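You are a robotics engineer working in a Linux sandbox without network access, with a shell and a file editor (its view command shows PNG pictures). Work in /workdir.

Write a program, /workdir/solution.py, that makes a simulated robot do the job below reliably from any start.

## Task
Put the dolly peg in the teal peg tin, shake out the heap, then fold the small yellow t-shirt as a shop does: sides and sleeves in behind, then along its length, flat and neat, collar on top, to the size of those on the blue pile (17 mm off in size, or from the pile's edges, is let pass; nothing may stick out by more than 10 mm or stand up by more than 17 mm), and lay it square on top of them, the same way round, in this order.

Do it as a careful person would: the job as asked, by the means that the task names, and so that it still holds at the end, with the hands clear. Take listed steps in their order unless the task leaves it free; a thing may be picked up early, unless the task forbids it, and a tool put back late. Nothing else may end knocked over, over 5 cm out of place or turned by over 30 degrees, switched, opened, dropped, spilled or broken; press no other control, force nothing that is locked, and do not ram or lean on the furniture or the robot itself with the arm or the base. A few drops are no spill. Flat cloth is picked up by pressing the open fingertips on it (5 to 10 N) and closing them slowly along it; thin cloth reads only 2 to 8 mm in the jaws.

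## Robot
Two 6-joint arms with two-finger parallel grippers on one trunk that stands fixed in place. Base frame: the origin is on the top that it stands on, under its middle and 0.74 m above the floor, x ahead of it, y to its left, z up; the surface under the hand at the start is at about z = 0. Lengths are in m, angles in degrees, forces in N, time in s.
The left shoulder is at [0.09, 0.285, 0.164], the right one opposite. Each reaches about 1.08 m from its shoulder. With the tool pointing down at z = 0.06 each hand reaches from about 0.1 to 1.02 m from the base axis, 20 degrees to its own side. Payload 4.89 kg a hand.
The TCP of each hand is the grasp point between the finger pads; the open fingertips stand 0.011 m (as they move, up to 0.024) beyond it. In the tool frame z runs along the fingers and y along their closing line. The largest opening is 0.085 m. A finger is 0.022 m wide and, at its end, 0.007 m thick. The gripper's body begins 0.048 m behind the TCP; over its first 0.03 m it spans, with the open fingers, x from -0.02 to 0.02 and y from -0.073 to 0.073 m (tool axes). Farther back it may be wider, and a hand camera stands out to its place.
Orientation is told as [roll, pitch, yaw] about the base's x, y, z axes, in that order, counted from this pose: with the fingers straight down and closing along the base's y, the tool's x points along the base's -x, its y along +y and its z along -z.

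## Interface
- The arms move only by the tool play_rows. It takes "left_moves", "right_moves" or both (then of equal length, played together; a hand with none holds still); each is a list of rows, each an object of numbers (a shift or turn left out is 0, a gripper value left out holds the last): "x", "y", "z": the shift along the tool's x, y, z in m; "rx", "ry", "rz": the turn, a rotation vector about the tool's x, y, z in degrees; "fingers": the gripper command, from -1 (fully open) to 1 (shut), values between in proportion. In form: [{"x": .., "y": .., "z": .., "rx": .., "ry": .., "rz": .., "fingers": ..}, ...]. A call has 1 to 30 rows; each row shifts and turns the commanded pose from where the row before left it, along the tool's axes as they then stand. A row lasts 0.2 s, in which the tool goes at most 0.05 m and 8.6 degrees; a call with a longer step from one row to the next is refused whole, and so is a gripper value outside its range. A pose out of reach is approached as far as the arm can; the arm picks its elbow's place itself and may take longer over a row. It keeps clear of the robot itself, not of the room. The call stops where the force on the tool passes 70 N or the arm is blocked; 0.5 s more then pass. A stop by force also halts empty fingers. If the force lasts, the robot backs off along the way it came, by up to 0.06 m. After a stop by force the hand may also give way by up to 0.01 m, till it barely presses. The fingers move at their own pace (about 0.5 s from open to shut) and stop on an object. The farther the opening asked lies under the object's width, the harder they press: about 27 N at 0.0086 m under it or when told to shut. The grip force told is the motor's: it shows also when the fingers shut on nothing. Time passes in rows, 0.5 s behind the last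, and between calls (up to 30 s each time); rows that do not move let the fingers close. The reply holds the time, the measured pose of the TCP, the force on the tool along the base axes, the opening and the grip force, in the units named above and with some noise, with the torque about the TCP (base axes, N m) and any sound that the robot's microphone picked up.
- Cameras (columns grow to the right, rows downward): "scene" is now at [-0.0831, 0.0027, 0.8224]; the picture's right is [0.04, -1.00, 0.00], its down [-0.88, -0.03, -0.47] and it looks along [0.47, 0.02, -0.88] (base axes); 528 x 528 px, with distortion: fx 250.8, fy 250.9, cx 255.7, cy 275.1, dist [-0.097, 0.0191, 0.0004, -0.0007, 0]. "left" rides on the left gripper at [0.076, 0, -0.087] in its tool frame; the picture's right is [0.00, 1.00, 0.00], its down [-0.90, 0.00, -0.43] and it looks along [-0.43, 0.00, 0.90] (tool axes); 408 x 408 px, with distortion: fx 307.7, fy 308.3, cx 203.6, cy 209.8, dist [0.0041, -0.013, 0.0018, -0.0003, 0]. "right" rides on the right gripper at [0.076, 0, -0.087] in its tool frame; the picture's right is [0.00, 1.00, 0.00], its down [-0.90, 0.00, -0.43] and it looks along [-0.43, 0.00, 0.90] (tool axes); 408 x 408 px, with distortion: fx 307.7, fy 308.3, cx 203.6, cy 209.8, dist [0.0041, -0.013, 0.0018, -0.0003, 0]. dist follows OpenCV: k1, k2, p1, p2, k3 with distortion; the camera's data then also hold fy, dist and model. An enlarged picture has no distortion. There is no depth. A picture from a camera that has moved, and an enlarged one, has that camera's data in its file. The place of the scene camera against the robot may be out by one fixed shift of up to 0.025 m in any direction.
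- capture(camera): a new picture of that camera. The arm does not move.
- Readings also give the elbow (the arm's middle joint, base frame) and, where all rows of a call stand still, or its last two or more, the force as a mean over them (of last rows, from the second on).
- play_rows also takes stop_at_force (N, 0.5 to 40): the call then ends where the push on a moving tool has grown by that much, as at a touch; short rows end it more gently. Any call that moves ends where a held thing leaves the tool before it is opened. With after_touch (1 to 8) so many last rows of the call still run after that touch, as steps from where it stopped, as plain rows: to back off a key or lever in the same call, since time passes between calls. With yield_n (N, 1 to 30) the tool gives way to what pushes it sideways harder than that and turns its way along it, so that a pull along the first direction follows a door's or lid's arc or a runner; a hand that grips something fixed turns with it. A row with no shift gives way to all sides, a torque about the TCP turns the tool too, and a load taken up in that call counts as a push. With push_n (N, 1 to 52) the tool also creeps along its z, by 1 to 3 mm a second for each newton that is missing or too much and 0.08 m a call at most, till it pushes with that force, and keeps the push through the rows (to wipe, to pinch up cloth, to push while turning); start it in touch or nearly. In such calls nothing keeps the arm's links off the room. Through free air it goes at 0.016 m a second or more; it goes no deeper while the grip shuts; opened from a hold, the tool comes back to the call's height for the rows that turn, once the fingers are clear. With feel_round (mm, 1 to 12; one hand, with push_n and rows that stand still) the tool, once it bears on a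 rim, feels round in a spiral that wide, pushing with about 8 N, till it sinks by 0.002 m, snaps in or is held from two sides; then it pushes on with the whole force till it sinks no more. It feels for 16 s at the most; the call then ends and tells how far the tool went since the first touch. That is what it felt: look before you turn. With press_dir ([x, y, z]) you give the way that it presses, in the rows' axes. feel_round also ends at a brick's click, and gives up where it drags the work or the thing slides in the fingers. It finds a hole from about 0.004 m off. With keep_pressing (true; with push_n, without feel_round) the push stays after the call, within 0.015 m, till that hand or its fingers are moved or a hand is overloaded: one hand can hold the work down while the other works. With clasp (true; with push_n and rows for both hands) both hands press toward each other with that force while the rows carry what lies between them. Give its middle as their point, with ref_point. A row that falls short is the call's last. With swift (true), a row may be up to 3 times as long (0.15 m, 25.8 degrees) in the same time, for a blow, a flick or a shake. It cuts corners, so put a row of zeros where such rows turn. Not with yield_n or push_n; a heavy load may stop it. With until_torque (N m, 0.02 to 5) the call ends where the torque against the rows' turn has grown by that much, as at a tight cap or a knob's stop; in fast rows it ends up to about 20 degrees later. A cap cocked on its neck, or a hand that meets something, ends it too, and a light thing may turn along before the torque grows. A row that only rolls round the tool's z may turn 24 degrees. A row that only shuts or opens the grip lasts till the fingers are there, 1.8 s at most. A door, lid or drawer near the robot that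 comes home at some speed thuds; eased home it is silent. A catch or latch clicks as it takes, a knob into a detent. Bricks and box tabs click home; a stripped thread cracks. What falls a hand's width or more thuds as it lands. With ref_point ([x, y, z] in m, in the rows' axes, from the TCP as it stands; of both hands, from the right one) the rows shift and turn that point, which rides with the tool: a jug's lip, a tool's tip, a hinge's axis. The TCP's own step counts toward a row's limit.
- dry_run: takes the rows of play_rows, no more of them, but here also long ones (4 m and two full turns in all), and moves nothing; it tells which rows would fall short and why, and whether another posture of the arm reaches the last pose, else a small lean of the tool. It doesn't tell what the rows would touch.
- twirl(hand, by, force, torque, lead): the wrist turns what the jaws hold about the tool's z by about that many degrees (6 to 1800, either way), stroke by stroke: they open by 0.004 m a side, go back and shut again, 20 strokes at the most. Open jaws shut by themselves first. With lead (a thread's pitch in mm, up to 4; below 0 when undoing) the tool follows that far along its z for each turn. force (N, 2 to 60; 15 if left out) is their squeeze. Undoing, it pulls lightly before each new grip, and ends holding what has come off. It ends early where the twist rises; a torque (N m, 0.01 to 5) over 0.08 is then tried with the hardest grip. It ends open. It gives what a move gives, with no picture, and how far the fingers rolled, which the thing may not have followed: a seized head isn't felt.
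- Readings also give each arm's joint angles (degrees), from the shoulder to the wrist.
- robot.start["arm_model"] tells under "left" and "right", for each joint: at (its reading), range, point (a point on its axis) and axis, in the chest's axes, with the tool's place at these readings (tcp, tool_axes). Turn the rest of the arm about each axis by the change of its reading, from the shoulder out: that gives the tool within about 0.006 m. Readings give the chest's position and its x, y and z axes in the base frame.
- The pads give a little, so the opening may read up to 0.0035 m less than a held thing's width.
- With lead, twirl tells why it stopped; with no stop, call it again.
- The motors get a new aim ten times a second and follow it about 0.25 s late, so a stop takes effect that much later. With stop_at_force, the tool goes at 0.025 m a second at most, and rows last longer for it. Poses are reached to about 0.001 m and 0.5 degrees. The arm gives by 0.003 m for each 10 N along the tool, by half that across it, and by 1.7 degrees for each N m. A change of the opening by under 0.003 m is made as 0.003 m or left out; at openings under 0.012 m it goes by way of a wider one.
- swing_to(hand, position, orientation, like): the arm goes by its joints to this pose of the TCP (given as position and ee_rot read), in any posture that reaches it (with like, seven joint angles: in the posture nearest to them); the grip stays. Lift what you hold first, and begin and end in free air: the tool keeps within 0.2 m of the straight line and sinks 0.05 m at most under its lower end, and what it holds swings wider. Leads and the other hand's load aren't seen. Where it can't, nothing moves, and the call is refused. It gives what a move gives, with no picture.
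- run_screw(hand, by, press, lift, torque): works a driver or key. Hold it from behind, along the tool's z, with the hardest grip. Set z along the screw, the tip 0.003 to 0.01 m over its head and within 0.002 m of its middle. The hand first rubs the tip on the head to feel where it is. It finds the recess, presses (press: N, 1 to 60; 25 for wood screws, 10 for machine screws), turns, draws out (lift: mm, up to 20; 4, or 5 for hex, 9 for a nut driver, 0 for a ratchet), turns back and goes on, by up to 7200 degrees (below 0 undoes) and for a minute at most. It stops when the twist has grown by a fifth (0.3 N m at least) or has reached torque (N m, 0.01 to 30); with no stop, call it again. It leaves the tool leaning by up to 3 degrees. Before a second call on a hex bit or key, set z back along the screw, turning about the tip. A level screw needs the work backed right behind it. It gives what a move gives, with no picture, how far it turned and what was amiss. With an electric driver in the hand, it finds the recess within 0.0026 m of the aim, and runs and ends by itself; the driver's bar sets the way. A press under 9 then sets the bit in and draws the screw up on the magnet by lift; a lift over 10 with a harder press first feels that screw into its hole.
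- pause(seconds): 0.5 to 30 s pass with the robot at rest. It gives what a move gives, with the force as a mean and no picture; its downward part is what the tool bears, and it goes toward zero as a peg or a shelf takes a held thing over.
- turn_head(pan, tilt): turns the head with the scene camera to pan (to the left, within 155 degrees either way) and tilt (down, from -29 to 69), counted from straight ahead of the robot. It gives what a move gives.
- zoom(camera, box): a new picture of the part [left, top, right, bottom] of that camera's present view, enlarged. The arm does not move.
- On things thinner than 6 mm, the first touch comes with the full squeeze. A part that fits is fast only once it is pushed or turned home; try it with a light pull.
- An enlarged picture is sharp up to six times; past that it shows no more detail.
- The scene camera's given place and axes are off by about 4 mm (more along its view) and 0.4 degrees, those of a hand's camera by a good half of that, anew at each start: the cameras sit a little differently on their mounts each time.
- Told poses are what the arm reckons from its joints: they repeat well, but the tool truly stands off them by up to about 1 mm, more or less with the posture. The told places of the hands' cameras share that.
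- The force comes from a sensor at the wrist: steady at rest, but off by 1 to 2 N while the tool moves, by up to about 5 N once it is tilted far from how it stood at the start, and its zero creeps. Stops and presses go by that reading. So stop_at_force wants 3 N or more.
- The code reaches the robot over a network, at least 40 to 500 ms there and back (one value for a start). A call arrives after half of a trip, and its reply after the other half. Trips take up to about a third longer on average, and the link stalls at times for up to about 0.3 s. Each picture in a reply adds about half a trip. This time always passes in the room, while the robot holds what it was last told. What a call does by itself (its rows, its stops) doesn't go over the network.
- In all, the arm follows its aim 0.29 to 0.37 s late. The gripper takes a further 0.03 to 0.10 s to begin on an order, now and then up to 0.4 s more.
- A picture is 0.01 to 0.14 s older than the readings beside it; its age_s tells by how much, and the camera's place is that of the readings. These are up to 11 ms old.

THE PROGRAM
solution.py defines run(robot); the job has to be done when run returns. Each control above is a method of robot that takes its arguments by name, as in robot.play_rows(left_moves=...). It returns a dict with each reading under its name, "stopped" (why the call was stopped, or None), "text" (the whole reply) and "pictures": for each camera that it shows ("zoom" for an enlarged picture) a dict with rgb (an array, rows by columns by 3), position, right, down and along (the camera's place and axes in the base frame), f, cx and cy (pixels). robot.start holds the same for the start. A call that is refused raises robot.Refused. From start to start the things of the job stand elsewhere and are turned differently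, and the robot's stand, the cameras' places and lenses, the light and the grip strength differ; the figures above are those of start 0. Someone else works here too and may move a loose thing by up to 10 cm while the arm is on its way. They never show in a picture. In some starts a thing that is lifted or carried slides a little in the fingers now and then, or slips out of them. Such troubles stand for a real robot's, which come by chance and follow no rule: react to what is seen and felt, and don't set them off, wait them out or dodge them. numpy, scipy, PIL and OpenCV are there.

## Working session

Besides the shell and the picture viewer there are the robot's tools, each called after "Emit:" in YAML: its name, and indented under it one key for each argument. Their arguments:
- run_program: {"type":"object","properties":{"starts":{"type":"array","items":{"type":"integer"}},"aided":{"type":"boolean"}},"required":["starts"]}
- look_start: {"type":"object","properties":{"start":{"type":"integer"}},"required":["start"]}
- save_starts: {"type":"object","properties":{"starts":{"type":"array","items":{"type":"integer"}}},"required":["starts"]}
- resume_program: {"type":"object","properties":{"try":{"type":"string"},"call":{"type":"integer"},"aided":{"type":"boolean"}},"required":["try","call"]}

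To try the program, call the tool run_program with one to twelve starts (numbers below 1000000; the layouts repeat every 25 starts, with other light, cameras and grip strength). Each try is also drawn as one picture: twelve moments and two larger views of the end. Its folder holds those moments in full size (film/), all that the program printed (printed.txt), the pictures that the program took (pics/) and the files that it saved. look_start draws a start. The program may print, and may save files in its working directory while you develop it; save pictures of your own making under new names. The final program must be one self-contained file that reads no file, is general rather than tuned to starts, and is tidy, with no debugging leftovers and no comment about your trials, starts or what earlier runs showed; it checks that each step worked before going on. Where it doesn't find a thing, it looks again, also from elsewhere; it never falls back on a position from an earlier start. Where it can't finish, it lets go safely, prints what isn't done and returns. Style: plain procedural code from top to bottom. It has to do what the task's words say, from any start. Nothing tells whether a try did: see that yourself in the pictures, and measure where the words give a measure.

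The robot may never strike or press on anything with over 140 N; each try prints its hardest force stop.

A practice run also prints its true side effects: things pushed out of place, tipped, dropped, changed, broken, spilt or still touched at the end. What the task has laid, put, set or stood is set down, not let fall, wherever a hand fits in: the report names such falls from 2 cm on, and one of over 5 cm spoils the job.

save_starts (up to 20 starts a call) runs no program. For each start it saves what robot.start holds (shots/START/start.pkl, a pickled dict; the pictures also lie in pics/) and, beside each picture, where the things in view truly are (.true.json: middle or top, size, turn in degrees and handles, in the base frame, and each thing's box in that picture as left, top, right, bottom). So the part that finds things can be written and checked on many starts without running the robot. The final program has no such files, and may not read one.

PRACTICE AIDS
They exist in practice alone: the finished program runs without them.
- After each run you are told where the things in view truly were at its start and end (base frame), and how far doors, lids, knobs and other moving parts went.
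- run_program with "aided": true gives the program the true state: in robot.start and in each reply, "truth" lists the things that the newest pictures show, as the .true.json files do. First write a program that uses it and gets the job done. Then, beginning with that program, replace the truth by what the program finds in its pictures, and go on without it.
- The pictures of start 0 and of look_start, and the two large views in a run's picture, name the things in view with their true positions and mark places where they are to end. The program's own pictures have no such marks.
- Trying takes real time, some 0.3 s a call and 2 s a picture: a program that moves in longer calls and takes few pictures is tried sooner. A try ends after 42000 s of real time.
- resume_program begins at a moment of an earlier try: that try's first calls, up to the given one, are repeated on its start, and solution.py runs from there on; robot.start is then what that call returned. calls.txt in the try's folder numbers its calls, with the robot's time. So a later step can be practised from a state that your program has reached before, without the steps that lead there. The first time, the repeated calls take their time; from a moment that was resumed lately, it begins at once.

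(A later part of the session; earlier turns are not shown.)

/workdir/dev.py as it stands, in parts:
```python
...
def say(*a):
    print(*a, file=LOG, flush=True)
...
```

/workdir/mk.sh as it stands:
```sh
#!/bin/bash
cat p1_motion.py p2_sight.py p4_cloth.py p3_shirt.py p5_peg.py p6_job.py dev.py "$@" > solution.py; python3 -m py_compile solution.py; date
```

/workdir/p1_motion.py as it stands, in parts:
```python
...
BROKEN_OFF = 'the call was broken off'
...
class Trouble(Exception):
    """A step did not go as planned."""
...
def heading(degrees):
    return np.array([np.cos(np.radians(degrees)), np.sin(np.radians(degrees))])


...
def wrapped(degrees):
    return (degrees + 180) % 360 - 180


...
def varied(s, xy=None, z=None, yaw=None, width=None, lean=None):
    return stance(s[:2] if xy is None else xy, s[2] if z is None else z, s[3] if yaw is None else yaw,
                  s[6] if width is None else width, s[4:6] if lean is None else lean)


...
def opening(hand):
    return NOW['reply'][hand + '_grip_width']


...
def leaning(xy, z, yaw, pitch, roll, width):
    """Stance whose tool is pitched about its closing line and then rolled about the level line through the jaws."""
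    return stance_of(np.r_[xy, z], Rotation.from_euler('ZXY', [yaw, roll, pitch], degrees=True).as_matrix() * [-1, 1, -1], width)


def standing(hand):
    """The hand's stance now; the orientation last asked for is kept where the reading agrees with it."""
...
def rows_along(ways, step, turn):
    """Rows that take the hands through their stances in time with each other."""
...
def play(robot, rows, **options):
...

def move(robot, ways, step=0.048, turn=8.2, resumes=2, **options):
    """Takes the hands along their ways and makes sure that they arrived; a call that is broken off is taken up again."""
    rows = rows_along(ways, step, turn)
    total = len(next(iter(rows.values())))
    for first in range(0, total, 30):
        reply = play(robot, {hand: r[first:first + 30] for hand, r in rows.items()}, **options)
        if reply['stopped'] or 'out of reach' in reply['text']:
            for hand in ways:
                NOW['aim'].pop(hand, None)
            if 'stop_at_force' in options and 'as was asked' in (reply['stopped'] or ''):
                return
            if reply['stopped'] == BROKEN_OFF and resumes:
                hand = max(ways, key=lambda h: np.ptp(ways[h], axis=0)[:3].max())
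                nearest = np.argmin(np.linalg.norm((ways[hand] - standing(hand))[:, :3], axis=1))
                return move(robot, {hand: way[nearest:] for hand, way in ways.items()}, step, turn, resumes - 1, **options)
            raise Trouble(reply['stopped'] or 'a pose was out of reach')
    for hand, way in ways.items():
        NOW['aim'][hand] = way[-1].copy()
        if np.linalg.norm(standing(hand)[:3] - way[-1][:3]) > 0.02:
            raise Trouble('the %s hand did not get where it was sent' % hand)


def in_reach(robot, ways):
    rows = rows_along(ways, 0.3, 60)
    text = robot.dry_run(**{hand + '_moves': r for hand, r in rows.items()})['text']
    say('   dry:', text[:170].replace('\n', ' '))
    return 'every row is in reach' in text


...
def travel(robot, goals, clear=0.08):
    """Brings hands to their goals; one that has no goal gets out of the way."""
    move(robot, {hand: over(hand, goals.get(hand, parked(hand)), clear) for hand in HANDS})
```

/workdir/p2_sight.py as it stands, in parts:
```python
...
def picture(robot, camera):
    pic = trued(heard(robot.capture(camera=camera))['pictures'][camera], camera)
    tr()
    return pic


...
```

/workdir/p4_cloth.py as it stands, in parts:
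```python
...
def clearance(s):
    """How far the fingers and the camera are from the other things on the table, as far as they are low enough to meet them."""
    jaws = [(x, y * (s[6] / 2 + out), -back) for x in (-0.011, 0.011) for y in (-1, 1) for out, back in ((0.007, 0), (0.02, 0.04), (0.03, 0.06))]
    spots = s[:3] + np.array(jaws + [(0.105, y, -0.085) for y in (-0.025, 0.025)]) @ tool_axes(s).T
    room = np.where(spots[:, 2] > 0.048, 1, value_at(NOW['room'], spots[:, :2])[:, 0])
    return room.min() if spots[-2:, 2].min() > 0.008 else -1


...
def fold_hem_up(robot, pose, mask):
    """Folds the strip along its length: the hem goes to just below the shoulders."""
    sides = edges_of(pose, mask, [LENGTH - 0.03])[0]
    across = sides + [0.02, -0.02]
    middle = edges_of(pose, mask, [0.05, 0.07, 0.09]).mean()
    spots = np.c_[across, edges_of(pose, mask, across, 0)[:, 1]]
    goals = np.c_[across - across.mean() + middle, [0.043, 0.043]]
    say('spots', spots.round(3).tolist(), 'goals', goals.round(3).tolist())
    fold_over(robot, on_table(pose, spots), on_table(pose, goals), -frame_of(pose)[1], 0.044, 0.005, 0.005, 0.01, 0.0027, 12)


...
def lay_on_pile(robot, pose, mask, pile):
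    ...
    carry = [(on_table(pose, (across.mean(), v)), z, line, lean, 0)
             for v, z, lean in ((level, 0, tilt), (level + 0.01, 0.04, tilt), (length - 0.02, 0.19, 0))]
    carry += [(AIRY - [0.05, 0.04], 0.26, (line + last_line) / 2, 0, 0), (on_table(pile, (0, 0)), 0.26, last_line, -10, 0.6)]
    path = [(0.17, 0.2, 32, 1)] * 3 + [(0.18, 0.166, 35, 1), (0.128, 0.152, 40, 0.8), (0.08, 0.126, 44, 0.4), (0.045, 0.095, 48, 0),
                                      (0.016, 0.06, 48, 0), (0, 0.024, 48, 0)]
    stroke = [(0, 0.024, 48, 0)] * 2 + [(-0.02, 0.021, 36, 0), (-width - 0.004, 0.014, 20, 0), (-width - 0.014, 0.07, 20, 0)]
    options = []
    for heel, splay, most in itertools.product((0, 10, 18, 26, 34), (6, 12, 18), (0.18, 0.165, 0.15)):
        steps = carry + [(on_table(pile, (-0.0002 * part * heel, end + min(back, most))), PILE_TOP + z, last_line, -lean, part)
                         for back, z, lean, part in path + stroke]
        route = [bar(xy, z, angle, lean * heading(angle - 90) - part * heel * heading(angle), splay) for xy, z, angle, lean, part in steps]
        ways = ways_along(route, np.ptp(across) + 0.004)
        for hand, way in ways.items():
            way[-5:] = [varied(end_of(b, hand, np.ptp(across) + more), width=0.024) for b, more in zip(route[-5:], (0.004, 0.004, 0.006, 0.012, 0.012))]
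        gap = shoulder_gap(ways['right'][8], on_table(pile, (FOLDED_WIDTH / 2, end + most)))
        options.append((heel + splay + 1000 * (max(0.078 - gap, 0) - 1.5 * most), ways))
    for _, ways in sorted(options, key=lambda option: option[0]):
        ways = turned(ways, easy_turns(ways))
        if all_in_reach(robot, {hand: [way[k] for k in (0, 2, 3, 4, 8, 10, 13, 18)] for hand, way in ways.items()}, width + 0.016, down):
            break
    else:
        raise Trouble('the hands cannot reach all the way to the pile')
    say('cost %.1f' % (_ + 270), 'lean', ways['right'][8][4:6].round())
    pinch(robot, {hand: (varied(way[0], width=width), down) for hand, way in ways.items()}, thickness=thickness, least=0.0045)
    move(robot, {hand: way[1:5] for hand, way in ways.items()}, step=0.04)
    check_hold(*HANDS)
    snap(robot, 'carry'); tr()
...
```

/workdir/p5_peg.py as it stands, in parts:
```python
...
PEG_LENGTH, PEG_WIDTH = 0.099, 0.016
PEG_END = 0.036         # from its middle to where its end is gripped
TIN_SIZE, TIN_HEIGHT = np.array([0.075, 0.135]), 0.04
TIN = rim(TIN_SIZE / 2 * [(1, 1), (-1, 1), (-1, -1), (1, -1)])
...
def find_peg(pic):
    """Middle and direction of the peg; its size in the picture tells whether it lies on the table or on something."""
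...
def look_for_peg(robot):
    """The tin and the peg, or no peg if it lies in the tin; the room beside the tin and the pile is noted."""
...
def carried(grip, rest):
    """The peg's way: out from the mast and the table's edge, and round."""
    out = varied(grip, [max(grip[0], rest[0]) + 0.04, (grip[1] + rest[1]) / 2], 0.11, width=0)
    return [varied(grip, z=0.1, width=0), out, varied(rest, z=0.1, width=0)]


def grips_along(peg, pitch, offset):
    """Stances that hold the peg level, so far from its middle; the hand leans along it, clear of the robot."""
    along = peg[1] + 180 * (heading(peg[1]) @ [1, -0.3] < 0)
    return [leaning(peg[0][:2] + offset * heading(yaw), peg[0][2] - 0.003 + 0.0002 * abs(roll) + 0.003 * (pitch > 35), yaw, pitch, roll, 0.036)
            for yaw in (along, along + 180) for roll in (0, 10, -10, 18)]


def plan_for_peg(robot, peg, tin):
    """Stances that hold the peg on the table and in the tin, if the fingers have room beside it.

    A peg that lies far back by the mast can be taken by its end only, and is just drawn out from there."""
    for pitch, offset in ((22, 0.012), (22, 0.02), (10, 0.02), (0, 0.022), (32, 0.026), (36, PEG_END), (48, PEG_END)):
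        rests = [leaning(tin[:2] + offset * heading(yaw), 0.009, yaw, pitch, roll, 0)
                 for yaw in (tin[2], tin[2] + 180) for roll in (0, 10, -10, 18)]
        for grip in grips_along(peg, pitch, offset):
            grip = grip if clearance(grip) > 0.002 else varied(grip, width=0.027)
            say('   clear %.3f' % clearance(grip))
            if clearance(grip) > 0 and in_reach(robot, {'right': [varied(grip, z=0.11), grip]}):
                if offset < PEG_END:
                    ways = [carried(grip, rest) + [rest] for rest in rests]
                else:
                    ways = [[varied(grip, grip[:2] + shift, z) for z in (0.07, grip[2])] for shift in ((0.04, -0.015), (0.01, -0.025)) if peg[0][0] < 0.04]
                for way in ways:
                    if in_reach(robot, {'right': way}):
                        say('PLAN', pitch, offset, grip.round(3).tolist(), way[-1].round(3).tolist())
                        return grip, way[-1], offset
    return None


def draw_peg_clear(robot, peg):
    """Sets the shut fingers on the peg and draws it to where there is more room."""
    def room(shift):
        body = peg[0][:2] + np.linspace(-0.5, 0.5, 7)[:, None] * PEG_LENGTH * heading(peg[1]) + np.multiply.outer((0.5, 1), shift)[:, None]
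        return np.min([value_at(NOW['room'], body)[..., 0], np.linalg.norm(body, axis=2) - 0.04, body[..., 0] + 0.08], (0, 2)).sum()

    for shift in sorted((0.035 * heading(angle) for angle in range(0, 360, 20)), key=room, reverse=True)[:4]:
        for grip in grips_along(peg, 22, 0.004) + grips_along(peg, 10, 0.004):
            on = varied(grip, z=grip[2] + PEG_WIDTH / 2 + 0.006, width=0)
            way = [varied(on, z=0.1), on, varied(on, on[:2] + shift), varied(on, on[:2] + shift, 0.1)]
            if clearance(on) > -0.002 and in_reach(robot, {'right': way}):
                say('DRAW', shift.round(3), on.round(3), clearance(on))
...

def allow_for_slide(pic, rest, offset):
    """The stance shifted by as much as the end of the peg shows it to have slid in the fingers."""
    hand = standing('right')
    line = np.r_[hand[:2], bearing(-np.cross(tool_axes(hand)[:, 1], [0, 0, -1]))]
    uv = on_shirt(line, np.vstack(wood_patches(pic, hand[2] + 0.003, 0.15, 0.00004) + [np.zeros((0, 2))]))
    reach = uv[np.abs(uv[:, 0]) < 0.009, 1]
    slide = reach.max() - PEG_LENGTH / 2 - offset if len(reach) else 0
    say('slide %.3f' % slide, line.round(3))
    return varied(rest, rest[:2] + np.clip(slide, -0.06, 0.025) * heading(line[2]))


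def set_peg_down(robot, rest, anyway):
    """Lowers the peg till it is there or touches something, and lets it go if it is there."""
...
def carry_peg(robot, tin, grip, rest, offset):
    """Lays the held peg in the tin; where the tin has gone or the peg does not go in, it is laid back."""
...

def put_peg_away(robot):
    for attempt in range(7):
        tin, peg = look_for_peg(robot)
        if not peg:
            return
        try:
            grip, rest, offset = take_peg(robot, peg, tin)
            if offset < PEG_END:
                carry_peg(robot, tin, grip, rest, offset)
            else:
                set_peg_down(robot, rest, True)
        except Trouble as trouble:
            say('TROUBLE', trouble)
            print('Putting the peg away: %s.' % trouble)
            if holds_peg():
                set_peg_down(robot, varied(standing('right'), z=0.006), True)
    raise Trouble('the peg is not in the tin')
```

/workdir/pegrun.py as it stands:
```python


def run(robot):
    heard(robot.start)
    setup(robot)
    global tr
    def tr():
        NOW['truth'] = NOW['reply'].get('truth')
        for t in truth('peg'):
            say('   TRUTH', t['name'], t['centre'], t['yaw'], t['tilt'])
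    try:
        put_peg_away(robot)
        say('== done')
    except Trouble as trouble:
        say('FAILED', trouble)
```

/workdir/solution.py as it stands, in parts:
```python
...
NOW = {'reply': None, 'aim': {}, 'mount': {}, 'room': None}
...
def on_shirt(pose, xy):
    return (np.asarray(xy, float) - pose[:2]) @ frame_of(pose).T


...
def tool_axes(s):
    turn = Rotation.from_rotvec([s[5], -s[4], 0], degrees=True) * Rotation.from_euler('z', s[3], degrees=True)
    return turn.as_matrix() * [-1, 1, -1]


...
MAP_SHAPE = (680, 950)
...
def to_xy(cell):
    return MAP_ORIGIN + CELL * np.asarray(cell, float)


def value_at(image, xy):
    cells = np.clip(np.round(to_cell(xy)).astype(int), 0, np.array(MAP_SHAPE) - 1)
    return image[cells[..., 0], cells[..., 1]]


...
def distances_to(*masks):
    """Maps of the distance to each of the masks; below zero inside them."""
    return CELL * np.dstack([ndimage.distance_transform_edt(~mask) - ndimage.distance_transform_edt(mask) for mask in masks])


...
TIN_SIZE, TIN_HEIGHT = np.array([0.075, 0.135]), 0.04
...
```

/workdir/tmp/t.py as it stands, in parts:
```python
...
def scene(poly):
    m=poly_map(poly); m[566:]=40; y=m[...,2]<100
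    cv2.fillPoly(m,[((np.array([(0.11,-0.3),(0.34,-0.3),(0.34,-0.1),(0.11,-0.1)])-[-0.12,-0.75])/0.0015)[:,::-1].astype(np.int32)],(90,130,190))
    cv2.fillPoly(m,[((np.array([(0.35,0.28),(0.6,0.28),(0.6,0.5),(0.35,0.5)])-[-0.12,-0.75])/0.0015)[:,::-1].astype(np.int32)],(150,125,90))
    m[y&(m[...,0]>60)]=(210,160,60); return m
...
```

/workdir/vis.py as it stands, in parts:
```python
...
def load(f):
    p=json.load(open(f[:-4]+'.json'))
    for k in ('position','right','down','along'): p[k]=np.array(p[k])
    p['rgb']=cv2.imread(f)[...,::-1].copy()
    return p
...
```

```bash
cd /workdir && cut -c1-250 runs/040_start30/log.txt | grep -v '^   clear -' | head -90
```

```text
key 5 1798495367.0157874
  t=47.3 (95369) l [0.4199, 0.4801, 0.273] [0, 0, 0] w=0.0853 F=[0.8, -0.4, 0.7] r [0.1627, -0.1292, 0.2884] [0, 25, 0] w=0.0853 F=[-0.9, -0.4, 1.4] 
   TRUTH dolly peg [0.005, -0.096, 0.008] -26.0 0
   TRUTH teal peg tin [-0.005, -0.179, 0.02] -114.0 0
   tin [-6.00000e-03 -1.80000e-01  2.46083e+02] 0.91
   clear 0.005
   dry: right hand would fall short: row 3, 4 (row 3: the arm would meet the robot's body; short by 0.072 m and 45.0 degrees; no clear posture reaches the last pose from here)
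   clear 0.005
   dry: right hand would fall short: row 3, 4 (row 3: the arm would meet the robot's body; short by 0.073 m and 45.0 degrees; no clear posture reaches the last pose from here)
   clear 0.006
   dry: right hand would fall short: row 3, 4 (row 3: the arm would meet the robot's body; short by 0.022 m and 14.0 degrees; no clear posture reaches the last pose from here)
   clear 0.005
   dry: right hand would fall short: row 3, 4 (row 3: the arm would meet the robot's body; short by 0.074 m and 46.0 degrees; no clear posture reaches the last pose from here)
   clear 0.016
   dry: right hand would fall short: row 3, 4 (row 3: the arm would meet the robot's body; short by 0.086 m and 52.0 degrees; no clear posture reaches the last pose from here)
   clear 0.015
   dry: right hand would fall short: row 3, 4 (row 3: the arm would meet the robot's body; short by 0.087 m and 53.0 degrees; no clear posture reaches the last pose from here)
   clear 0.016
   dry: right hand would fall short: row 3, 4 (row 3: the arm would meet the robot's body; short by 0.075 m and 45.0 degrees; no clear posture reaches the last pose from here)
   clear 0.016
   dry: right hand would fall short: row 3, 4 (row 3: the arm would meet the robot's body; short by 0.086 m and 53.0 degrees; no clear posture reaches the last pose from here)
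   clear 0.018
   dry: right hand would fall short: row 2, 3, 4 (row 2: the arm would meet the robot's body; short by 0.018 m and 11.0 degrees; no clear posture reaches the last pose from here)
   clear 0.017
   dry: right hand would fall short: row 2, 3, 4 (row 2: the arm would meet the robot's body; short by 0.018 m and 11.0 degrees; no clear posture reaches the last pose from here)
   clear 0.017
   dry: right hand would fall short: row 2, 3, 4 (row 2: the arm would meet the robot's body; short by 0.015 m and 9.0 degrees; no clear posture reaches the last pose from here)
   clear 0.017
   dry: right hand would fall short: row 2, 3, 4 (row 2: the arm would meet the robot's body; short by 0.015 m and 9.0 degrees; no clear posture reaches the last pose from here)
   dry: every row is in reach
DRAW [0.035 0.   ] [ 8.0000e-03 -9.8000e-02  1.9000e-02 -2.6565e+01 -1.9677e+01  9.8390e+00
  0.0000e+00] 0.00670820393249937
  t=53.3 (95384) l [0.4198, 0.4802, 0.273] [0, 0, 0] w=0.0853 F=[0.9, -0.3, 0.7] r [0.0158, -0.1024, 0.0705] [0, 22, -27] w=0.0000 F=[0.2, -0.5, 0.7] 
  t=55.6 (95390) r [0.0163, -0.1017, 0.0421] [0, 22, -27] w=0.0000 F=[0.9, 0.0, 1.7] stopped in row 1 (right hand): the force on the tool changed by as much as was asked; the commanded pose now lies on the row's line, as far along as the tool got
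  t=58.1 (95397) r [0.0516, -0.1012, 0.0421] [0, 22, -27] w=0.0000 F=[-2.0, -2.1, 4.8] 
  t=59.4 (95401) r [0.051, -0.1018, 0.1207] [0, 22, -27] w=0.0000 F=[0.5, -0.9, 0.5] 
TROUBLE the peg is not in the fingers
  t=61.7 (95406) l [0.4199, 0.4802, 0.273] [0, 0, 0] w=0.0853 F=[0.8, -0.2, 0.6] r [0.1627, -0.1303, 0.2885] [0, 25, 0] w=0.0853 F=[-0.3, -1.0, 1.3] 
   TRUTH dolly peg [0.032, -0.095, 0.008] -26.0 0
   TRUTH teal peg tin [-0.005, -0.181, 0.02] -113.0 0
   tin [-7.0000e-03 -1.8300e-01  6.6151e+01] 0.91
   clear 0.003
   dry: right hand would fall short: row 3, 4 (row 3: the arm would meet the robot's body; short by 0.028 m and 20.0 degrees; no clear posture reaches the last pose from here)
   clear 0.003
   dry: right hand would fall short: row 3, 4 (row 3: the arm would meet the robot's body; short by 0.032 m and 22.0 degrees; no clear posture reaches the last pose from here)
   clear 0.005
   dry: every row is in reach
   dry: every row is in reach
PLAN 22 0.02 [0.048, -0.104, 0.007, -28.514, -24.023, 1.388, 0.027] [0.001, -0.164, 0.009, 66.151, -8.895, -20.122, 0.0]
  t=65.5 (95416) l [0.4198, 0.4802, 0.273] [0, 0, 0] w=0.0853 F=[1.0, -0.3, 0.6] r [0.0569, -0.1047, 0.1287] [-11, 22, -30] w=0.0269 F=[0.0, -0.8, 1.2] 
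   TRUTH dolly peg [0.032, -0.095, 0.008] -26.0 0
   TRUTH teal peg tin [-0.005, -0.181, 0.02] -113.0 0
hover (array([ 0.03030001, -0.09540002,  0.008     ]), 153.43495178222656) (array([ 0.03195   , -0.09510002,  0.008     ]), 153.43495178222656)
  t=67.2 (95420) r [0.0596, -0.1037, 0.0704] [-11, 22, -30] w=0.0269 F=[0.2, -0.5, 2.1] 
  t=69.7 (95425) r [0.0595, -0.1046, 0.0287] [-11, 22, -30] w=0.0269 F=[-1.2, -0.3, 2.8] 
  t=71.1 (95429) r [0.0595, -0.1046, 0.0286] [-11, 22, -30] w=0.0160 F=[-0.8, -0.7, 1.6] 
  t=75.5 (95444) r [0.0049, -0.157, 0.1215] [0, 22, 66] w=0.0160 F=[-0.8, -0.4, 0.6] 
   TRUTH dolly peg [-0.007, -0.184, 0.088] 66.0 15
   TRUTH teal peg tin [-0.006, -0.182, 0.02] -114.0 0
slide 0.018 [ 1.0000e-03 -1.6500e-01  6.6151e+01]
  t=77.0 (95449) r [0.0117, -0.1397, 0.0907] [0, 22, 66] w=0.0160 F=[-0.5, 0.3, 1.6] 
  t=80.3 (95459) r [0.0123, -0.1398, 0.038] [0, 22, 66] w=0.0160 F=[-0.9, -0.3, 0.6] stopped in row 2 (right hand): the force on the tool changed by as much as was asked; the commanded pose now lies on the row's line, as far along as the tool got
  t=82.6 (95463) r [0.0118, -0.1397, 0.132] [0, 22, 66] w=0.0279 F=[-1.1, -0.2, 0.8] 
  t=85.7 (95468) l [0.4199, 0.4802, 0.273] [0, 0, 0] w=0.0853 F=[0.7, -0.1, 0.8] r [0.1627, -0.1294, 0.2893] [0, 25, 0] w=0.0848 F=[-1.2, -0.5, 1.2] 
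   TRUTH dolly peg [-0.001, -0.168, 0.012] 66.0 0
   TRUTH teal peg tin [-0.006, -0.181, 0.02] -114.0 0
   tin [-7.00000e-03 -1.83000e-01  2.45762e+02] 0.91
== done
```

Emit:
resume_program:
  try: "039_start30"
  call: 10
  aided: true

```text
start 30: the program ran to its end; ended at 89 s after 40 calls; force stops 0; side effects: none; picture: runs/041_start30/film.png
truly, at the start (base frame, m): dolly peg middle [0.01, -0.095, 0.008], turned -20.0 degrees; tin top [0.003, -0.218, 0.004], turned -98.0 degrees; small yellow t-shirt middle [0.165, 0.209, 0.033], its own corners (two of the hem, then the upper outer ends) [[0.097, 0.209, 0.001], [0.156, 0.211, 0.001], [0.199, 0.11, 0.001], [0.11, 0.287, 0.001]], the middle of its top edge [0.254, 0.203, 0.008], 19% lying open; ironing basket middle [0.537, 0.415, 0.023], turned 10.0 degrees; folded blue t-shirt middle [0.225, -0.229, 0.031], turned -88.0 degrees; folded blue t-shirt middle [0.235, -0.225, 0.01], turned -91.0 degrees
truly, at the end (base frame, m): dolly peg middle [0.003, -0.22, 0.012], turned -99.0 degrees; tin top [0.003, -0.221, 0.004], turned -98.0 degrees; small yellow t-shirt middle [0.165, 0.209, 0.033], its own corners (two of the hem, then the upper outer ends) [[0.097, 0.209, 0.001], [0.156, 0.211, 0.001], [0.199, 0.11, 0.001], [0.11, 0.287, 0.001]], the middle of its top edge [0.254, 0.203, 0.008], 19% lying open; folded blue t-shirt middle [0.225, -0.229, 0.031], turned -88.0 degrees; ironing basket middle [0.537, 0.415, 0.023], turned 10.0 degrees; folded blue t-shirt middle [0.235, -0.225, 0.01], turned -91.0 degrees; teal peg tin middle [0.003, -0.221, 0.02], turned -98.0 degrees
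Putting the peg away: the peg is not in the fingers.
Putting the peg away: the peg is not in the fingers.
Putting the peg away: the peg is not in the fingers.
```

```bash
cd /workdir && cut -c1-200 runs/041_start30/log.txt | grep -v '^   clear\|dry: right' | head -70
```

```text
key 5 1798496270.3327565
  t=16.2 (96272) l [0.4199, 0.4802, 0.273] [0, 0, 0] w=0.0853 F=[0.9, -0.6, 0.5] r [0.163, -0.13, 0.2886] [0, 25, 0] w=0.0848 F=[-0.4, -0.8, 1.0] 
   TRUTH dolly peg [-0.005, -0.125, 0.008] -25.0 0
   TRUTH teal peg tin [0.003, -0.218, 0.02] -98.0 0
   tin [ 3.00000e-03 -2.20000e-01  2.61456e+02] 0.9
   dry: every row is in reach
   dry: every row is in reach
PLAN 22 0.012 [-0.015, -0.12, 0.005, 154.654, 19.882, -9.418, 0.036] [0.005, -0.208, 0.009, 81.456, -3.269, -21.756, 0.0]
  t=22.5 (96283) l [0.4199, 0.4802, 0.2729] [0, 0, 0] w=0.0853 F=[0.9, -0.5, 0.7] r [-0.0226, -0.1167, 0.1262] [0, 22, 155] w=0.0359 F=[0.4, -0.1, 0.1] 
   TRUTH dolly peg [-0.005, -0.125, 0.008] -25.0 0
   TRUTH teal peg tin [0.003, -0.218, 0.02] -98.0 0
hover (array([-0.00436424, -0.12563011,  0.008     ]), 154.65380859375) (array([-0.00495748, -0.12696072,  0.008     ]), 154.53665161132812)
  t=24.2 (96287) r [-0.0235, -0.1186, 0.0711] [0, 22, 155] w=0.0359 F=[0.4, -0.4, 0.3] 
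  t=25.9 (96289) r [-0.0234, -0.1174, 0.0572] [0, 22, 155] w=0.0359 F=[-0.4, 0.4, -0.4] stopped in row 1 (right hand): the force on the tool changed by as much as was asked; the commanded pose now lie
TROUBLE the peg is not in the fingers
  t=31.2 (96301) l [0.4199, 0.4802, 0.273] [0, 0, 0] w=0.0853 F=[0.8, -0.6, 0.6] r [0.1622, -0.1298, 0.29] [0, 25, 0] w=0.0853 F=[-0.6, -0.1, 1.4] 
   TRUTH dolly peg [-0.005, -0.125, 0.008] -25.0 0
   TRUTH teal peg tin [0.003, -0.22, 0.02] -98.0 0
   tin [ 3.00000e-03 -2.22000e-01  2.61824e+02] 0.9
   dry: every row is in reach
   dry: every row is in reach
PLAN 22 0.012 [-0.016, -0.121, 0.005, 155.225, 19.975, -9.219, 0.036] [0.004, -0.21, 0.009, 81.824, -3.129, -21.776, 0.0]
  t=37.5 (96313) l [0.4199, 0.4802, 0.2729] [0, 0, 0] w=0.0853 F=[1.0, -0.5, 0.7] r [-0.0238, -0.1178, 0.126] [0, 22, 156] w=0.0363 F=[1.2, -0.1, -0.8] 
   TRUTH dolly peg [-0.005, -0.125, 0.008] -25.0 0
   TRUTH teal peg tin [0.003, -0.22, 0.02] -98.0 0
hover (array([-0.00474878, -0.12553902,  0.008     ]), 155.224853515625) (array([-0.00472522, -0.12704106,  0.008     ]), 154.7988739013672)
  t=39.1 (96316) r [-0.0229, -0.119, 0.0715] [0, 22, 156] w=0.0363 F=[1.3, 0.1, -0.7] 
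  t=41.0 (96320) r [-0.0231, -0.1181, 0.0539] [0, 22, 156] w=0.0363 F=[-0.2, 1.1, -0.4] stopped in row 1 (right hand): the force on the tool changed by as much as was asked; the commanded pose now lie
TROUBLE the peg is not in the fingers
  t=46.3 (96328) l [0.4199, 0.4802, 0.273] [0, 0, 0] w=0.0853 F=[0.8, -0.4, 0.6] r [0.1632, -0.1309, 0.2883] [0, 25, 0] w=0.0853 F=[-0.9, 0.0, 0.6] 
   TRUTH dolly peg [-0.005, -0.125, 0.008] -25.0 0
   TRUTH teal peg tin [0.003, -0.22, 0.02] -98.0 0
   tin [ 3.00000e-03 -2.23000e-01  2.61733e+02] 0.91
   dry: every row is in reach
   dry: every row is in reach
PLAN 22 0.012 [-0.016, -0.121, 0.005, 154.799, 19.906, -9.368, 0.036] [0.004, -0.211, 0.009, 81.733, -3.163, -21.771, 0.0]
  t=52.6 (96340) l [0.4199, 0.4802, 0.2729] [0, 0, 0] w=0.0853 F=[0.7, -0.4, 0.7] r [-0.0239, -0.1171, 0.1271] [0, 22, 155] w=0.0363 F=[0.8, 0.6, -0.7] 
   TRUTH dolly peg [-0.005, -0.125, 0.008] -25.0 0
   TRUTH teal peg tin [0.003, -0.22, 0.02] -98.0 0
hover (array([-0.00475921, -0.12561332,  0.008     ]), 154.79888153076172) (array([-0.00502241, -0.12711447,  0.008     ]), 154.88516235351562)
  t=54.2 (96343) r [-0.0239, -0.1178, 0.0713] [0, 22, 155] w=0.0363 F=[0.5, -0.1, -0.3] 
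  t=56.2 (96346) r [-0.0236, -0.1174, 0.0529] [0, 22, 155] w=0.0363 F=[0.3, 0.1, 0.3] stopped in row 1 (right hand): the force on the tool changed by as much as was asked; the commanded pose now lies 
TROUBLE the peg is not in the fingers
  t=61.6 (96354) l [0.4199, 0.4802, 0.273] [0, 0, 0] w=0.0853 F=[0.8, -0.4, 0.6] r [0.1621, -0.1308, 0.2896] [0, 25, 0] w=0.0853 F=[-0.4, -1.4, 1.4] 
   TRUTH dolly peg [-0.005, -0.125, 0.008] -25.0 0
   TRUTH teal peg tin [0.003, -0.221, 0.02] -98.0 0
   tin [ 3.00000e-03 -2.23000e-01  2.61603e+02] 0.9
   dry: every row is in reach
   dry: every row is in reach
PLAN 22 0.012 [-0.015, -0.12, 0.005, 153.435, 19.677, -9.839, 0.036] [0.005, -0.211, 0.009, 81.603, -3.213, -21.764, 0.0]
  t=67.9 (96364) l [0.4199, 0.4802, 0.2729] [0, 0, 0] w=0.0853 F=[0.7, -0.3, 0.7] r [-0.0229, -0.1162, 0.1255] [0, 22, 153] w=0.0363 F=[1.0, -0.2, -0.3] 
   TRUTH dolly peg [-0.005, -0.125, 0.008] -25.0 0
   TRUTH teal peg tin [0.003, -0.221, 0.02] -98.0 0
hover (array([-0.00465   , -0.12555002,  0.008     ]), 153.4349594116211) (array([-0.00536653, -0.12685731,  0.008     ]), 154.4400405883789)
  t=69.6 (96367) r [-0.0235, -0.1177, 0.0712] [0, 22, 153] w=0.0363 F=[-0.7, 0.4, 0.0] 
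  t=72.2 (96372) r [-0.0246, -0.1175, 0.0271] [0, 22, 153] w=0.0363 F=[0.0, 0.3, -0.3] 
  t=73.5 (96374) r [-0.0245, -0.1175, 0.0271] [0, 22, 153] w=0.0160 F=[0.3, 0.7, -0.1] 
  t=77.6 (96386) r [0.0059, -0.2025, 0.1208] [0, 22, 82] w=0.0160 F=[0.1, 0.3, 0.7] 
   TRUTH dolly peg [0.002, -0.224, 0.102] -98.0 0
   TRUTH teal peg tin [0.003, -0.221, 0.02] -98.0 0
slide 0.003 [ 5.0000e-03 -2.1100e-01  8.1603e+01]
  t=79.0 (96390) r [0.0061, -0.2002, 0.0918] [0, 22, 81] w=0.0160 F=[-1.5, 0.5, 0.9] 
  t=82.6 (96402) r [0.0067, -0.199, 0.0311] [0, 22, 81] w=0.0160 F=[-0.7, -0.3, 2.0] stopped in row 2 (right hand): the force on the tool changed by as much as was asked; the commanded pose now lies o
  t=85.1 (96410) r [0.0064, -0.1992, 0.1312] [0, 22, 81] w=0.0279 F=[-0.7, 0.3, 0.5] 
  t=88.6 (96420) l [0.4199, 0.4802, 0.273] [0, 0, 0] w=0.0853 F=[0.8, -0.4, 0.7] r [0.162, -0.1288, 0.2898] [0, 25, 0] w=0.0853 F=[-0.7, -0.6, 0.5] 
   TRUTH dolly peg [0.003, -0.22, 0.012] -99.0 0
   TRUTH teal peg tin [0.003, -0.221, 0.02] -98.0 0
   tin [ 3.00000e-03 -2.23000e-01  2.61517e+02] 0.9
== done
```

```bash
cd /workdir && cut -c1-160 runs/041_start30/log.txt | sed -n 5,22p; cat > tmp/c.py <<'E'
import sys,os; sys.path.insert(0,'/workdir'); os.chdir('/workdir/tmp')
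from solution import *
tin=np.array([0.003,-0.218,82.0])
within = (np.abs(on_shirt(tin, to_xy(np.stack(np.indices(MAP_SHAPE), -1)))) < TIN_SIZE / 2).all(2)
NOW['room']=distances_to(within)
s=np.array([-0.0155, -0.1213, 0.005, 154.654, 19.882, -9.418, 0.036])
jaws = [(x, y * (s[6] / 2 + out), -back) for x in (-0.011, 0.011) for y in (-1, 1) for out, back in ((0.007, 0), (0.02, 0.04), (0.03, 0.06))]
spots = s[:3] + np.array(jaws) @ tool_axes(s).T
for p in spots: print(p.round(4), value_at(NOW['room'],p[:2]).round(4))
E
python3 tmp/c.py
```

```text
   tin [ 3.00000e-03 -2.20000e-01  2.61456e+02] 0.9
   clear -0.019
   clear -0.024
   clear -0.013
   clear -0.032
   clear 0.003
   dry: every row is in reach
   dry: every row is in reach
PLAN 22 0.012 [-0.015, -0.12, 0.005, 154.654, 19.882, -9.418, 0.036] [0.005, -0.208, 0.009, 81.456, -3.269, -21.756, 0.0]
  t=22.5 (96283) l [0.4199, 0.4802, 0.2729] [0, 0, 0] w=0.0853 F=[0.9, -0.5, 0.7] r [-0.0226, -0.1167, 0.1262] [0, 22, 155] w=0.0359 F=[0.4, -0.1, 0.1] 
   TRUTH dolly peg [-0.005, -0.125, 0.008] -25.0 0
   TRUTH teal peg tin [0.003, -0.218, 0.02] -98.0 0
hover (array([-0.00436424, -0.12563011,  0.008     ]), 154.65380859375) (array([-0.00495748, -0.12696072,  0.008     ]), 154.53665161132812)
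  t=24.2 (96287) r [-0.0235, -0.1186, 0.0711] [0, 22, 155] w=0.0359 F=[0.4, -0.4, 0.3] 
  t=25.9 (96289) r [-0.0234, -0.1174, 0.0572] [0, 22, 155] w=0.0359 F=[-0.4, 0.4, -0.4] stopped in row 1 (right hand): the force on the tool changed by as much 
TROUBLE the peg is not in the fingers
  t=31.2 (96301) l [0.4199, 0.4802, 0.273] [0, 0, 0] w=0.0853 F=[0.8, -0.6, 0.6] r [0.1622, -0.1298, 0.29] [0, 25, 0] w=0.0853 F=[-0.6, -0.1, 1.4] 
   TRUTH dolly peg [-0.005, -0.125, 0.008] -25.0 0
[-0.014  -0.0943  0.0009] [0.0527]
[-0.022  -0.0762  0.038 ] [0.0705]
[-0.0245 -0.0639  0.0565] [0.0825]
[-0.0354 -0.1395  0.0009] [0.0142]
[-0.0545 -0.1449  0.038 ] [0.0291]
[-0.0656 -0.1507  0.0565] [0.0405]
[ 0.0044 -0.1031  0.0091] [0.0465]
[-0.0036 -0.0849  0.0462] [0.0632]
[-0.006  -0.0727  0.0648] [0.076]
[-0.017  -0.1483  0.0091] [-0.0015]
[-0.0361 -0.1536  0.0462] [0.0105]
[-0.0471 -0.1594  0.0648] [0.02]
```

```bash
cd /workdir && python3 - <<'E'
s=open('p5_peg.py').read()
s=s.replace('''PEG_END = 0.036         # from its middle to where its end is gripped
''','')
a=s.index('def grips_along'); b=s.index('def allow_for_slide')
s=s[:a]+'''def grips_along(peg, pitch, offset):
    """Stances that hold the peg level, so far from its middle; the hand leans along it, clear of the robot."""
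    along = peg[1] + 180 * (heading(peg[1]) @ [1, -0.3] < 0)
    return [leaning(peg[0][:2] + offset * heading(yaw), peg[0][2] - 0.003 + 0.0002 * abs(roll), yaw, pitch, roll, 0.036)
            for yaw in (along, along + 180) for roll in (0, 10, -10, 18)]


def plan_for_peg(robot, peg, tin):
    """Stances that hold the peg on the table and in the tin, and how far from its middle; None if the hand has no room."""
    for pitch, offset in ((22, 0.012), (22, 0.02), (10, 0.02), (0, 0.022), (32, 0.026)):
        rests = [leaning(tin[:2] + offset * heading(yaw), 0.009, yaw, pitch, roll, 0)
                 for yaw in (tin[2], tin[2] + 180) for roll in (0, 10, -10, 18)]
        for grip in grips_along(peg, pitch, offset):
            grip = grip if clearance(grip) > 0.007 else varied(grip, width=0.027)
            say('   clear %.3f' % clearance(grip))
            if clearance(grip) > 0.004 and in_reach(robot, {'right': [varied(grip, z=0.11), grip]}):
                for rest in rests:
                    if in_reach(robot, {'right': carried(grip, rest) + [rest]}):
                        say('PLAN', pitch, offset, grip.round(3).tolist(), rest.round(3).tolist())
                        return grip, rest, offset
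    return None


def draw_peg_clear(robot, peg):
    """Sets the shut fingers on the peg and draws it away from the tin, the pile, the mast and the table's edge."""
    body = peg[0][:2] + np.linspace(-0.5, 0.5, 7)[:, None] * PEG_LENGTH * heading(peg[1])
    shifts = 0.035 * heading(np.arange(0, 360, 20)).T
    later = body + np.multiply.outer((0.5, 1), shifts)[:, :, None]
    room = np.min([value_at(NOW['room'], later)[..., 0], np.linalg.norm(later, axis=3) - 0.04, later[..., 0] + 0.08], (0, 3)).sum(0)
    for pitch, offset in ((22, 0.004), (10, 0.01), (28, 0.022), (38, 0.032), (48, 0.036)):
        for grip in grips_along(peg, pitch, offset):
            on = varied(grip, z=grip[2] + 0.014, width=0)
            way = [varied(on, z=0.1), on]
            if clearance(on) > -0.002 and in_reach(robot, {'right': way}):
                for shift in shifts[np.argsort(-room)[:4]]:
                    if in_reach(robot, {'right': way + [varied(s, s[:2] + shift) for s in way[::-1]]}):
                        say('DRAW', pitch, offset, shift.round(3), on.round(3), clearance(on))
                        return drag(robot, on, shift)
    raise Trouble('the hand cannot reach the peg')


def drag(robot, on, shift):
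    """Feels for what lies under the stance and, if it is at that height, presses on it and draws it along."""
    travel(robot, {'right': varied(on, z=on[2] + 0.03)}, 0.11)
    move(robot, {'right': [varied(on, z=on[2] - 0.006)]}, stop_at_force=3)
    start = standing('right')
    if NOW['reply']['stopped'] and start[2] < on[2] + 0.009:
        down = tool_axes(start).T @ [0, 0, -1]
        move(robot, {'right': [varied(start, start[:2] + shift)]}, step=0.005, push_n=4, press_dir=down.tolist())
    move(robot, {'right': [varied(standing('right'), z=0.1)]})


def holds_peg():
    return NOW['reply']['right_finger_force'] > 5 and 0.005 < opening('right') < PEG_WIDTH + 0.006


def take_peg(robot, peg, grip):
    """Grips the peg, if it still lies there when the hand is over it and nothing is in the fingers' way."""
    travel(robot, {'right': varied(grip, z=grip[2] + 0.1)})
    again = find_peg(picture(robot, 'right'))
    say('hover', peg, again)
    if not again or np.linalg.norm(again[0] - peg[0]) > 0.01 or abs(wrapped(2 * (again[1] - peg[1]))) > 12:
        raise Trouble('the peg is no longer where it was seen')
    grip = varied(grip, grip[:2] + (again[0] - peg[0])[:2])
    move(robot, {'right': [varied(grip, z=max(grip[2], TIN_HEIGHT) + 0.01)]})
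    move(robot, {'right': [grip]}, stop_at_force=5)
    if standing('right')[2] < grip[2] + 0.005:
        move(robot, {'right': [varied(standing('right'), width=0)]})
    if not holds_peg():
        raise Trouble('the peg is not in the fingers')


'''+s[b:]
a=s.index('def put_peg_away')
s=s[:a]+'''def put_peg_away(robot):
    for _ in range(10):
        tin, peg = look_for_peg(robot)
        if not peg:
            return
        try:
            plan = plan_for_peg(robot, peg, tin)
            if plan:
                take_peg(robot, peg, plan[0])
                carry_peg(robot, tin, *plan)
            else:
                draw_peg_clear(robot, peg)
        except Trouble as trouble:
            say('TROUBLE', trouble)
            print('Putting the peg away: %s.' % trouble)
            if holds_peg():
                set_peg_down(robot, varied(standing('right'), z=0.006), True)
    raise Trouble('the peg is not in the tin')
'''
open('p5_peg.py','w').write(s)

s=open('p1_motion.py').read()
a=s.index('def move(robot'); b=s.index('def in_reach')
s=s[:a]+'''def move(robot, ways, step=0.048, turn=8.2, resumes=3, **options):
    """Takes the hands along their ways and makes sure that they arrived.

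    A call that is broken off is taken up again, and so is one that falls just short of a stance on the way."""
    rows = rows_along(ways, step, turn)
    total = len(next(iter(rows.values())))
    for first in range(0, total, 30):
        reply = play(robot, {hand: r[first:first + 30] for hand, r in rows.items()}, **options)
        if reply['stopped'] or 'out of reach' in reply['text']:
            for hand in ways:
                NOW['aim'].pop(hand, None)
            if 'stop_at_force' in options and 'as was asked' in (reply['stopped'] or ''):
                return
            hand = max(ways, key=lambda h: np.ptp(ways[h], axis=0)[:3].max())
            gaps = np.linalg.norm((ways[hand] - standing(hand))[:, :3], axis=1)
            beyond = np.nonzero(gaps == gaps.min())[0][-1] + 1
            if resumes and (reply['stopped'] == BROKEN_OFF or not reply['stopped'] and gaps.min() < 0.025 and beyond < len(gaps)):
                rest = np.argmin(gaps) if reply['stopped'] else beyond
                return move(robot, {hand: way[rest:] for hand, way in ways.items()}, step, turn, resumes - 1, **options)
            raise Trouble(reply['stopped'] or 'a pose was out of reach')
    for hand, way in ways.items():
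        NOW['aim'][hand] = way[-1].copy()
        if np.linalg.norm(standing(hand)[:3] - way[-1][:3]) > 0.02:
            raise Trouble('the %s hand did not get where it was sent' % hand)


'''+s[b:]
open('p1_motion.py','w').write(s)

s=open('p4_cloth.py').read()
s=s.replace('[0.043, 0.043]','[0.052, 0.052]')
s=s.replace('-0.0002 * part * heel','-0.0001 * part * heel')
s=s.replace('for k in (0, 2, 3, 4, 8, 10, 13, 18)','for k in (0, 2, 3, 4, 5, 8, 9, 10, 13, 18)')
open('p4_cloth.py','w').write(s)
E
./mk.sh pegrun.py; python3 - <<'E'
import json,glob,numpy as np
for k in range(25):
    f=glob.glob(f'/workdir/shots/{k}/pics/*scene.true.json')+glob.glob(f'/workdir/shots/{k}/*scene.true.json')
    if not f: print(k,'none'); continue
    T=json.load(open(f[0])); T=T if isinstance(T,list) else T.get('things',T)
    print(k,[(t['name'][:9],t['centre'][:2],t.get('yaw')) for t in T if 'peg' in t['name'] and 'centre' in t])
E
```

```text
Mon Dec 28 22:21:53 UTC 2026
0 [('dolly peg', [0.024, -0.074], 3.0)]
1 [('dolly peg', [0.028, -0.093], 12.0)]
2 [('dolly peg', [0.031, -0.093], -26.0)]
3 [('dolly peg', [0.027, -0.102], 1.0)]
4 [('dolly peg', [0.031, -0.103], -40.0)]
5 [('dolly peg', [0.01, -0.095], -20.0)]
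6 [('dolly peg', [0.034, -0.078], -6.0)]
7 [('dolly peg', [0.014, -0.091], -9.0)]
8 [('dolly peg', [0.016, -0.097], -32.0)]
9 [('dolly peg', [0.018, -0.101], -33.0)]
10 [('dolly peg', [0.035, -0.089], -26.0)]
11 [('dolly peg', [0.028, -0.091], -29.0)]
12 [('dolly peg', [0.022, -0.1], -19.0)]
13 [('dolly peg', [0.016, -0.105], -27.0)]
14 [('dolly peg', [0.025, -0.089], -4.0)]
15 [('dolly peg', [0.024, -0.11], -22.0)]
16 [('dolly peg', [0.008, -0.106], -11.0)]
17 [('dolly peg', [0.023, -0.085], -23.0)]
18 [('dolly peg', [0.008, -0.1], -5.0)]
19 [('dolly peg', [0.025, -0.089], -4.0)]
20 [('dolly peg', [0.038, -0.11], -4.0)]
21 [('dolly peg', [0.014, -0.107], 0.0)]
22 [('dolly peg', [0.005, -0.084], -13.0)]
23 [('dolly peg', [0.012, -0.092], -21.0)]
24 [('dolly peg', [0.013, -0.09], -20.0)]
```

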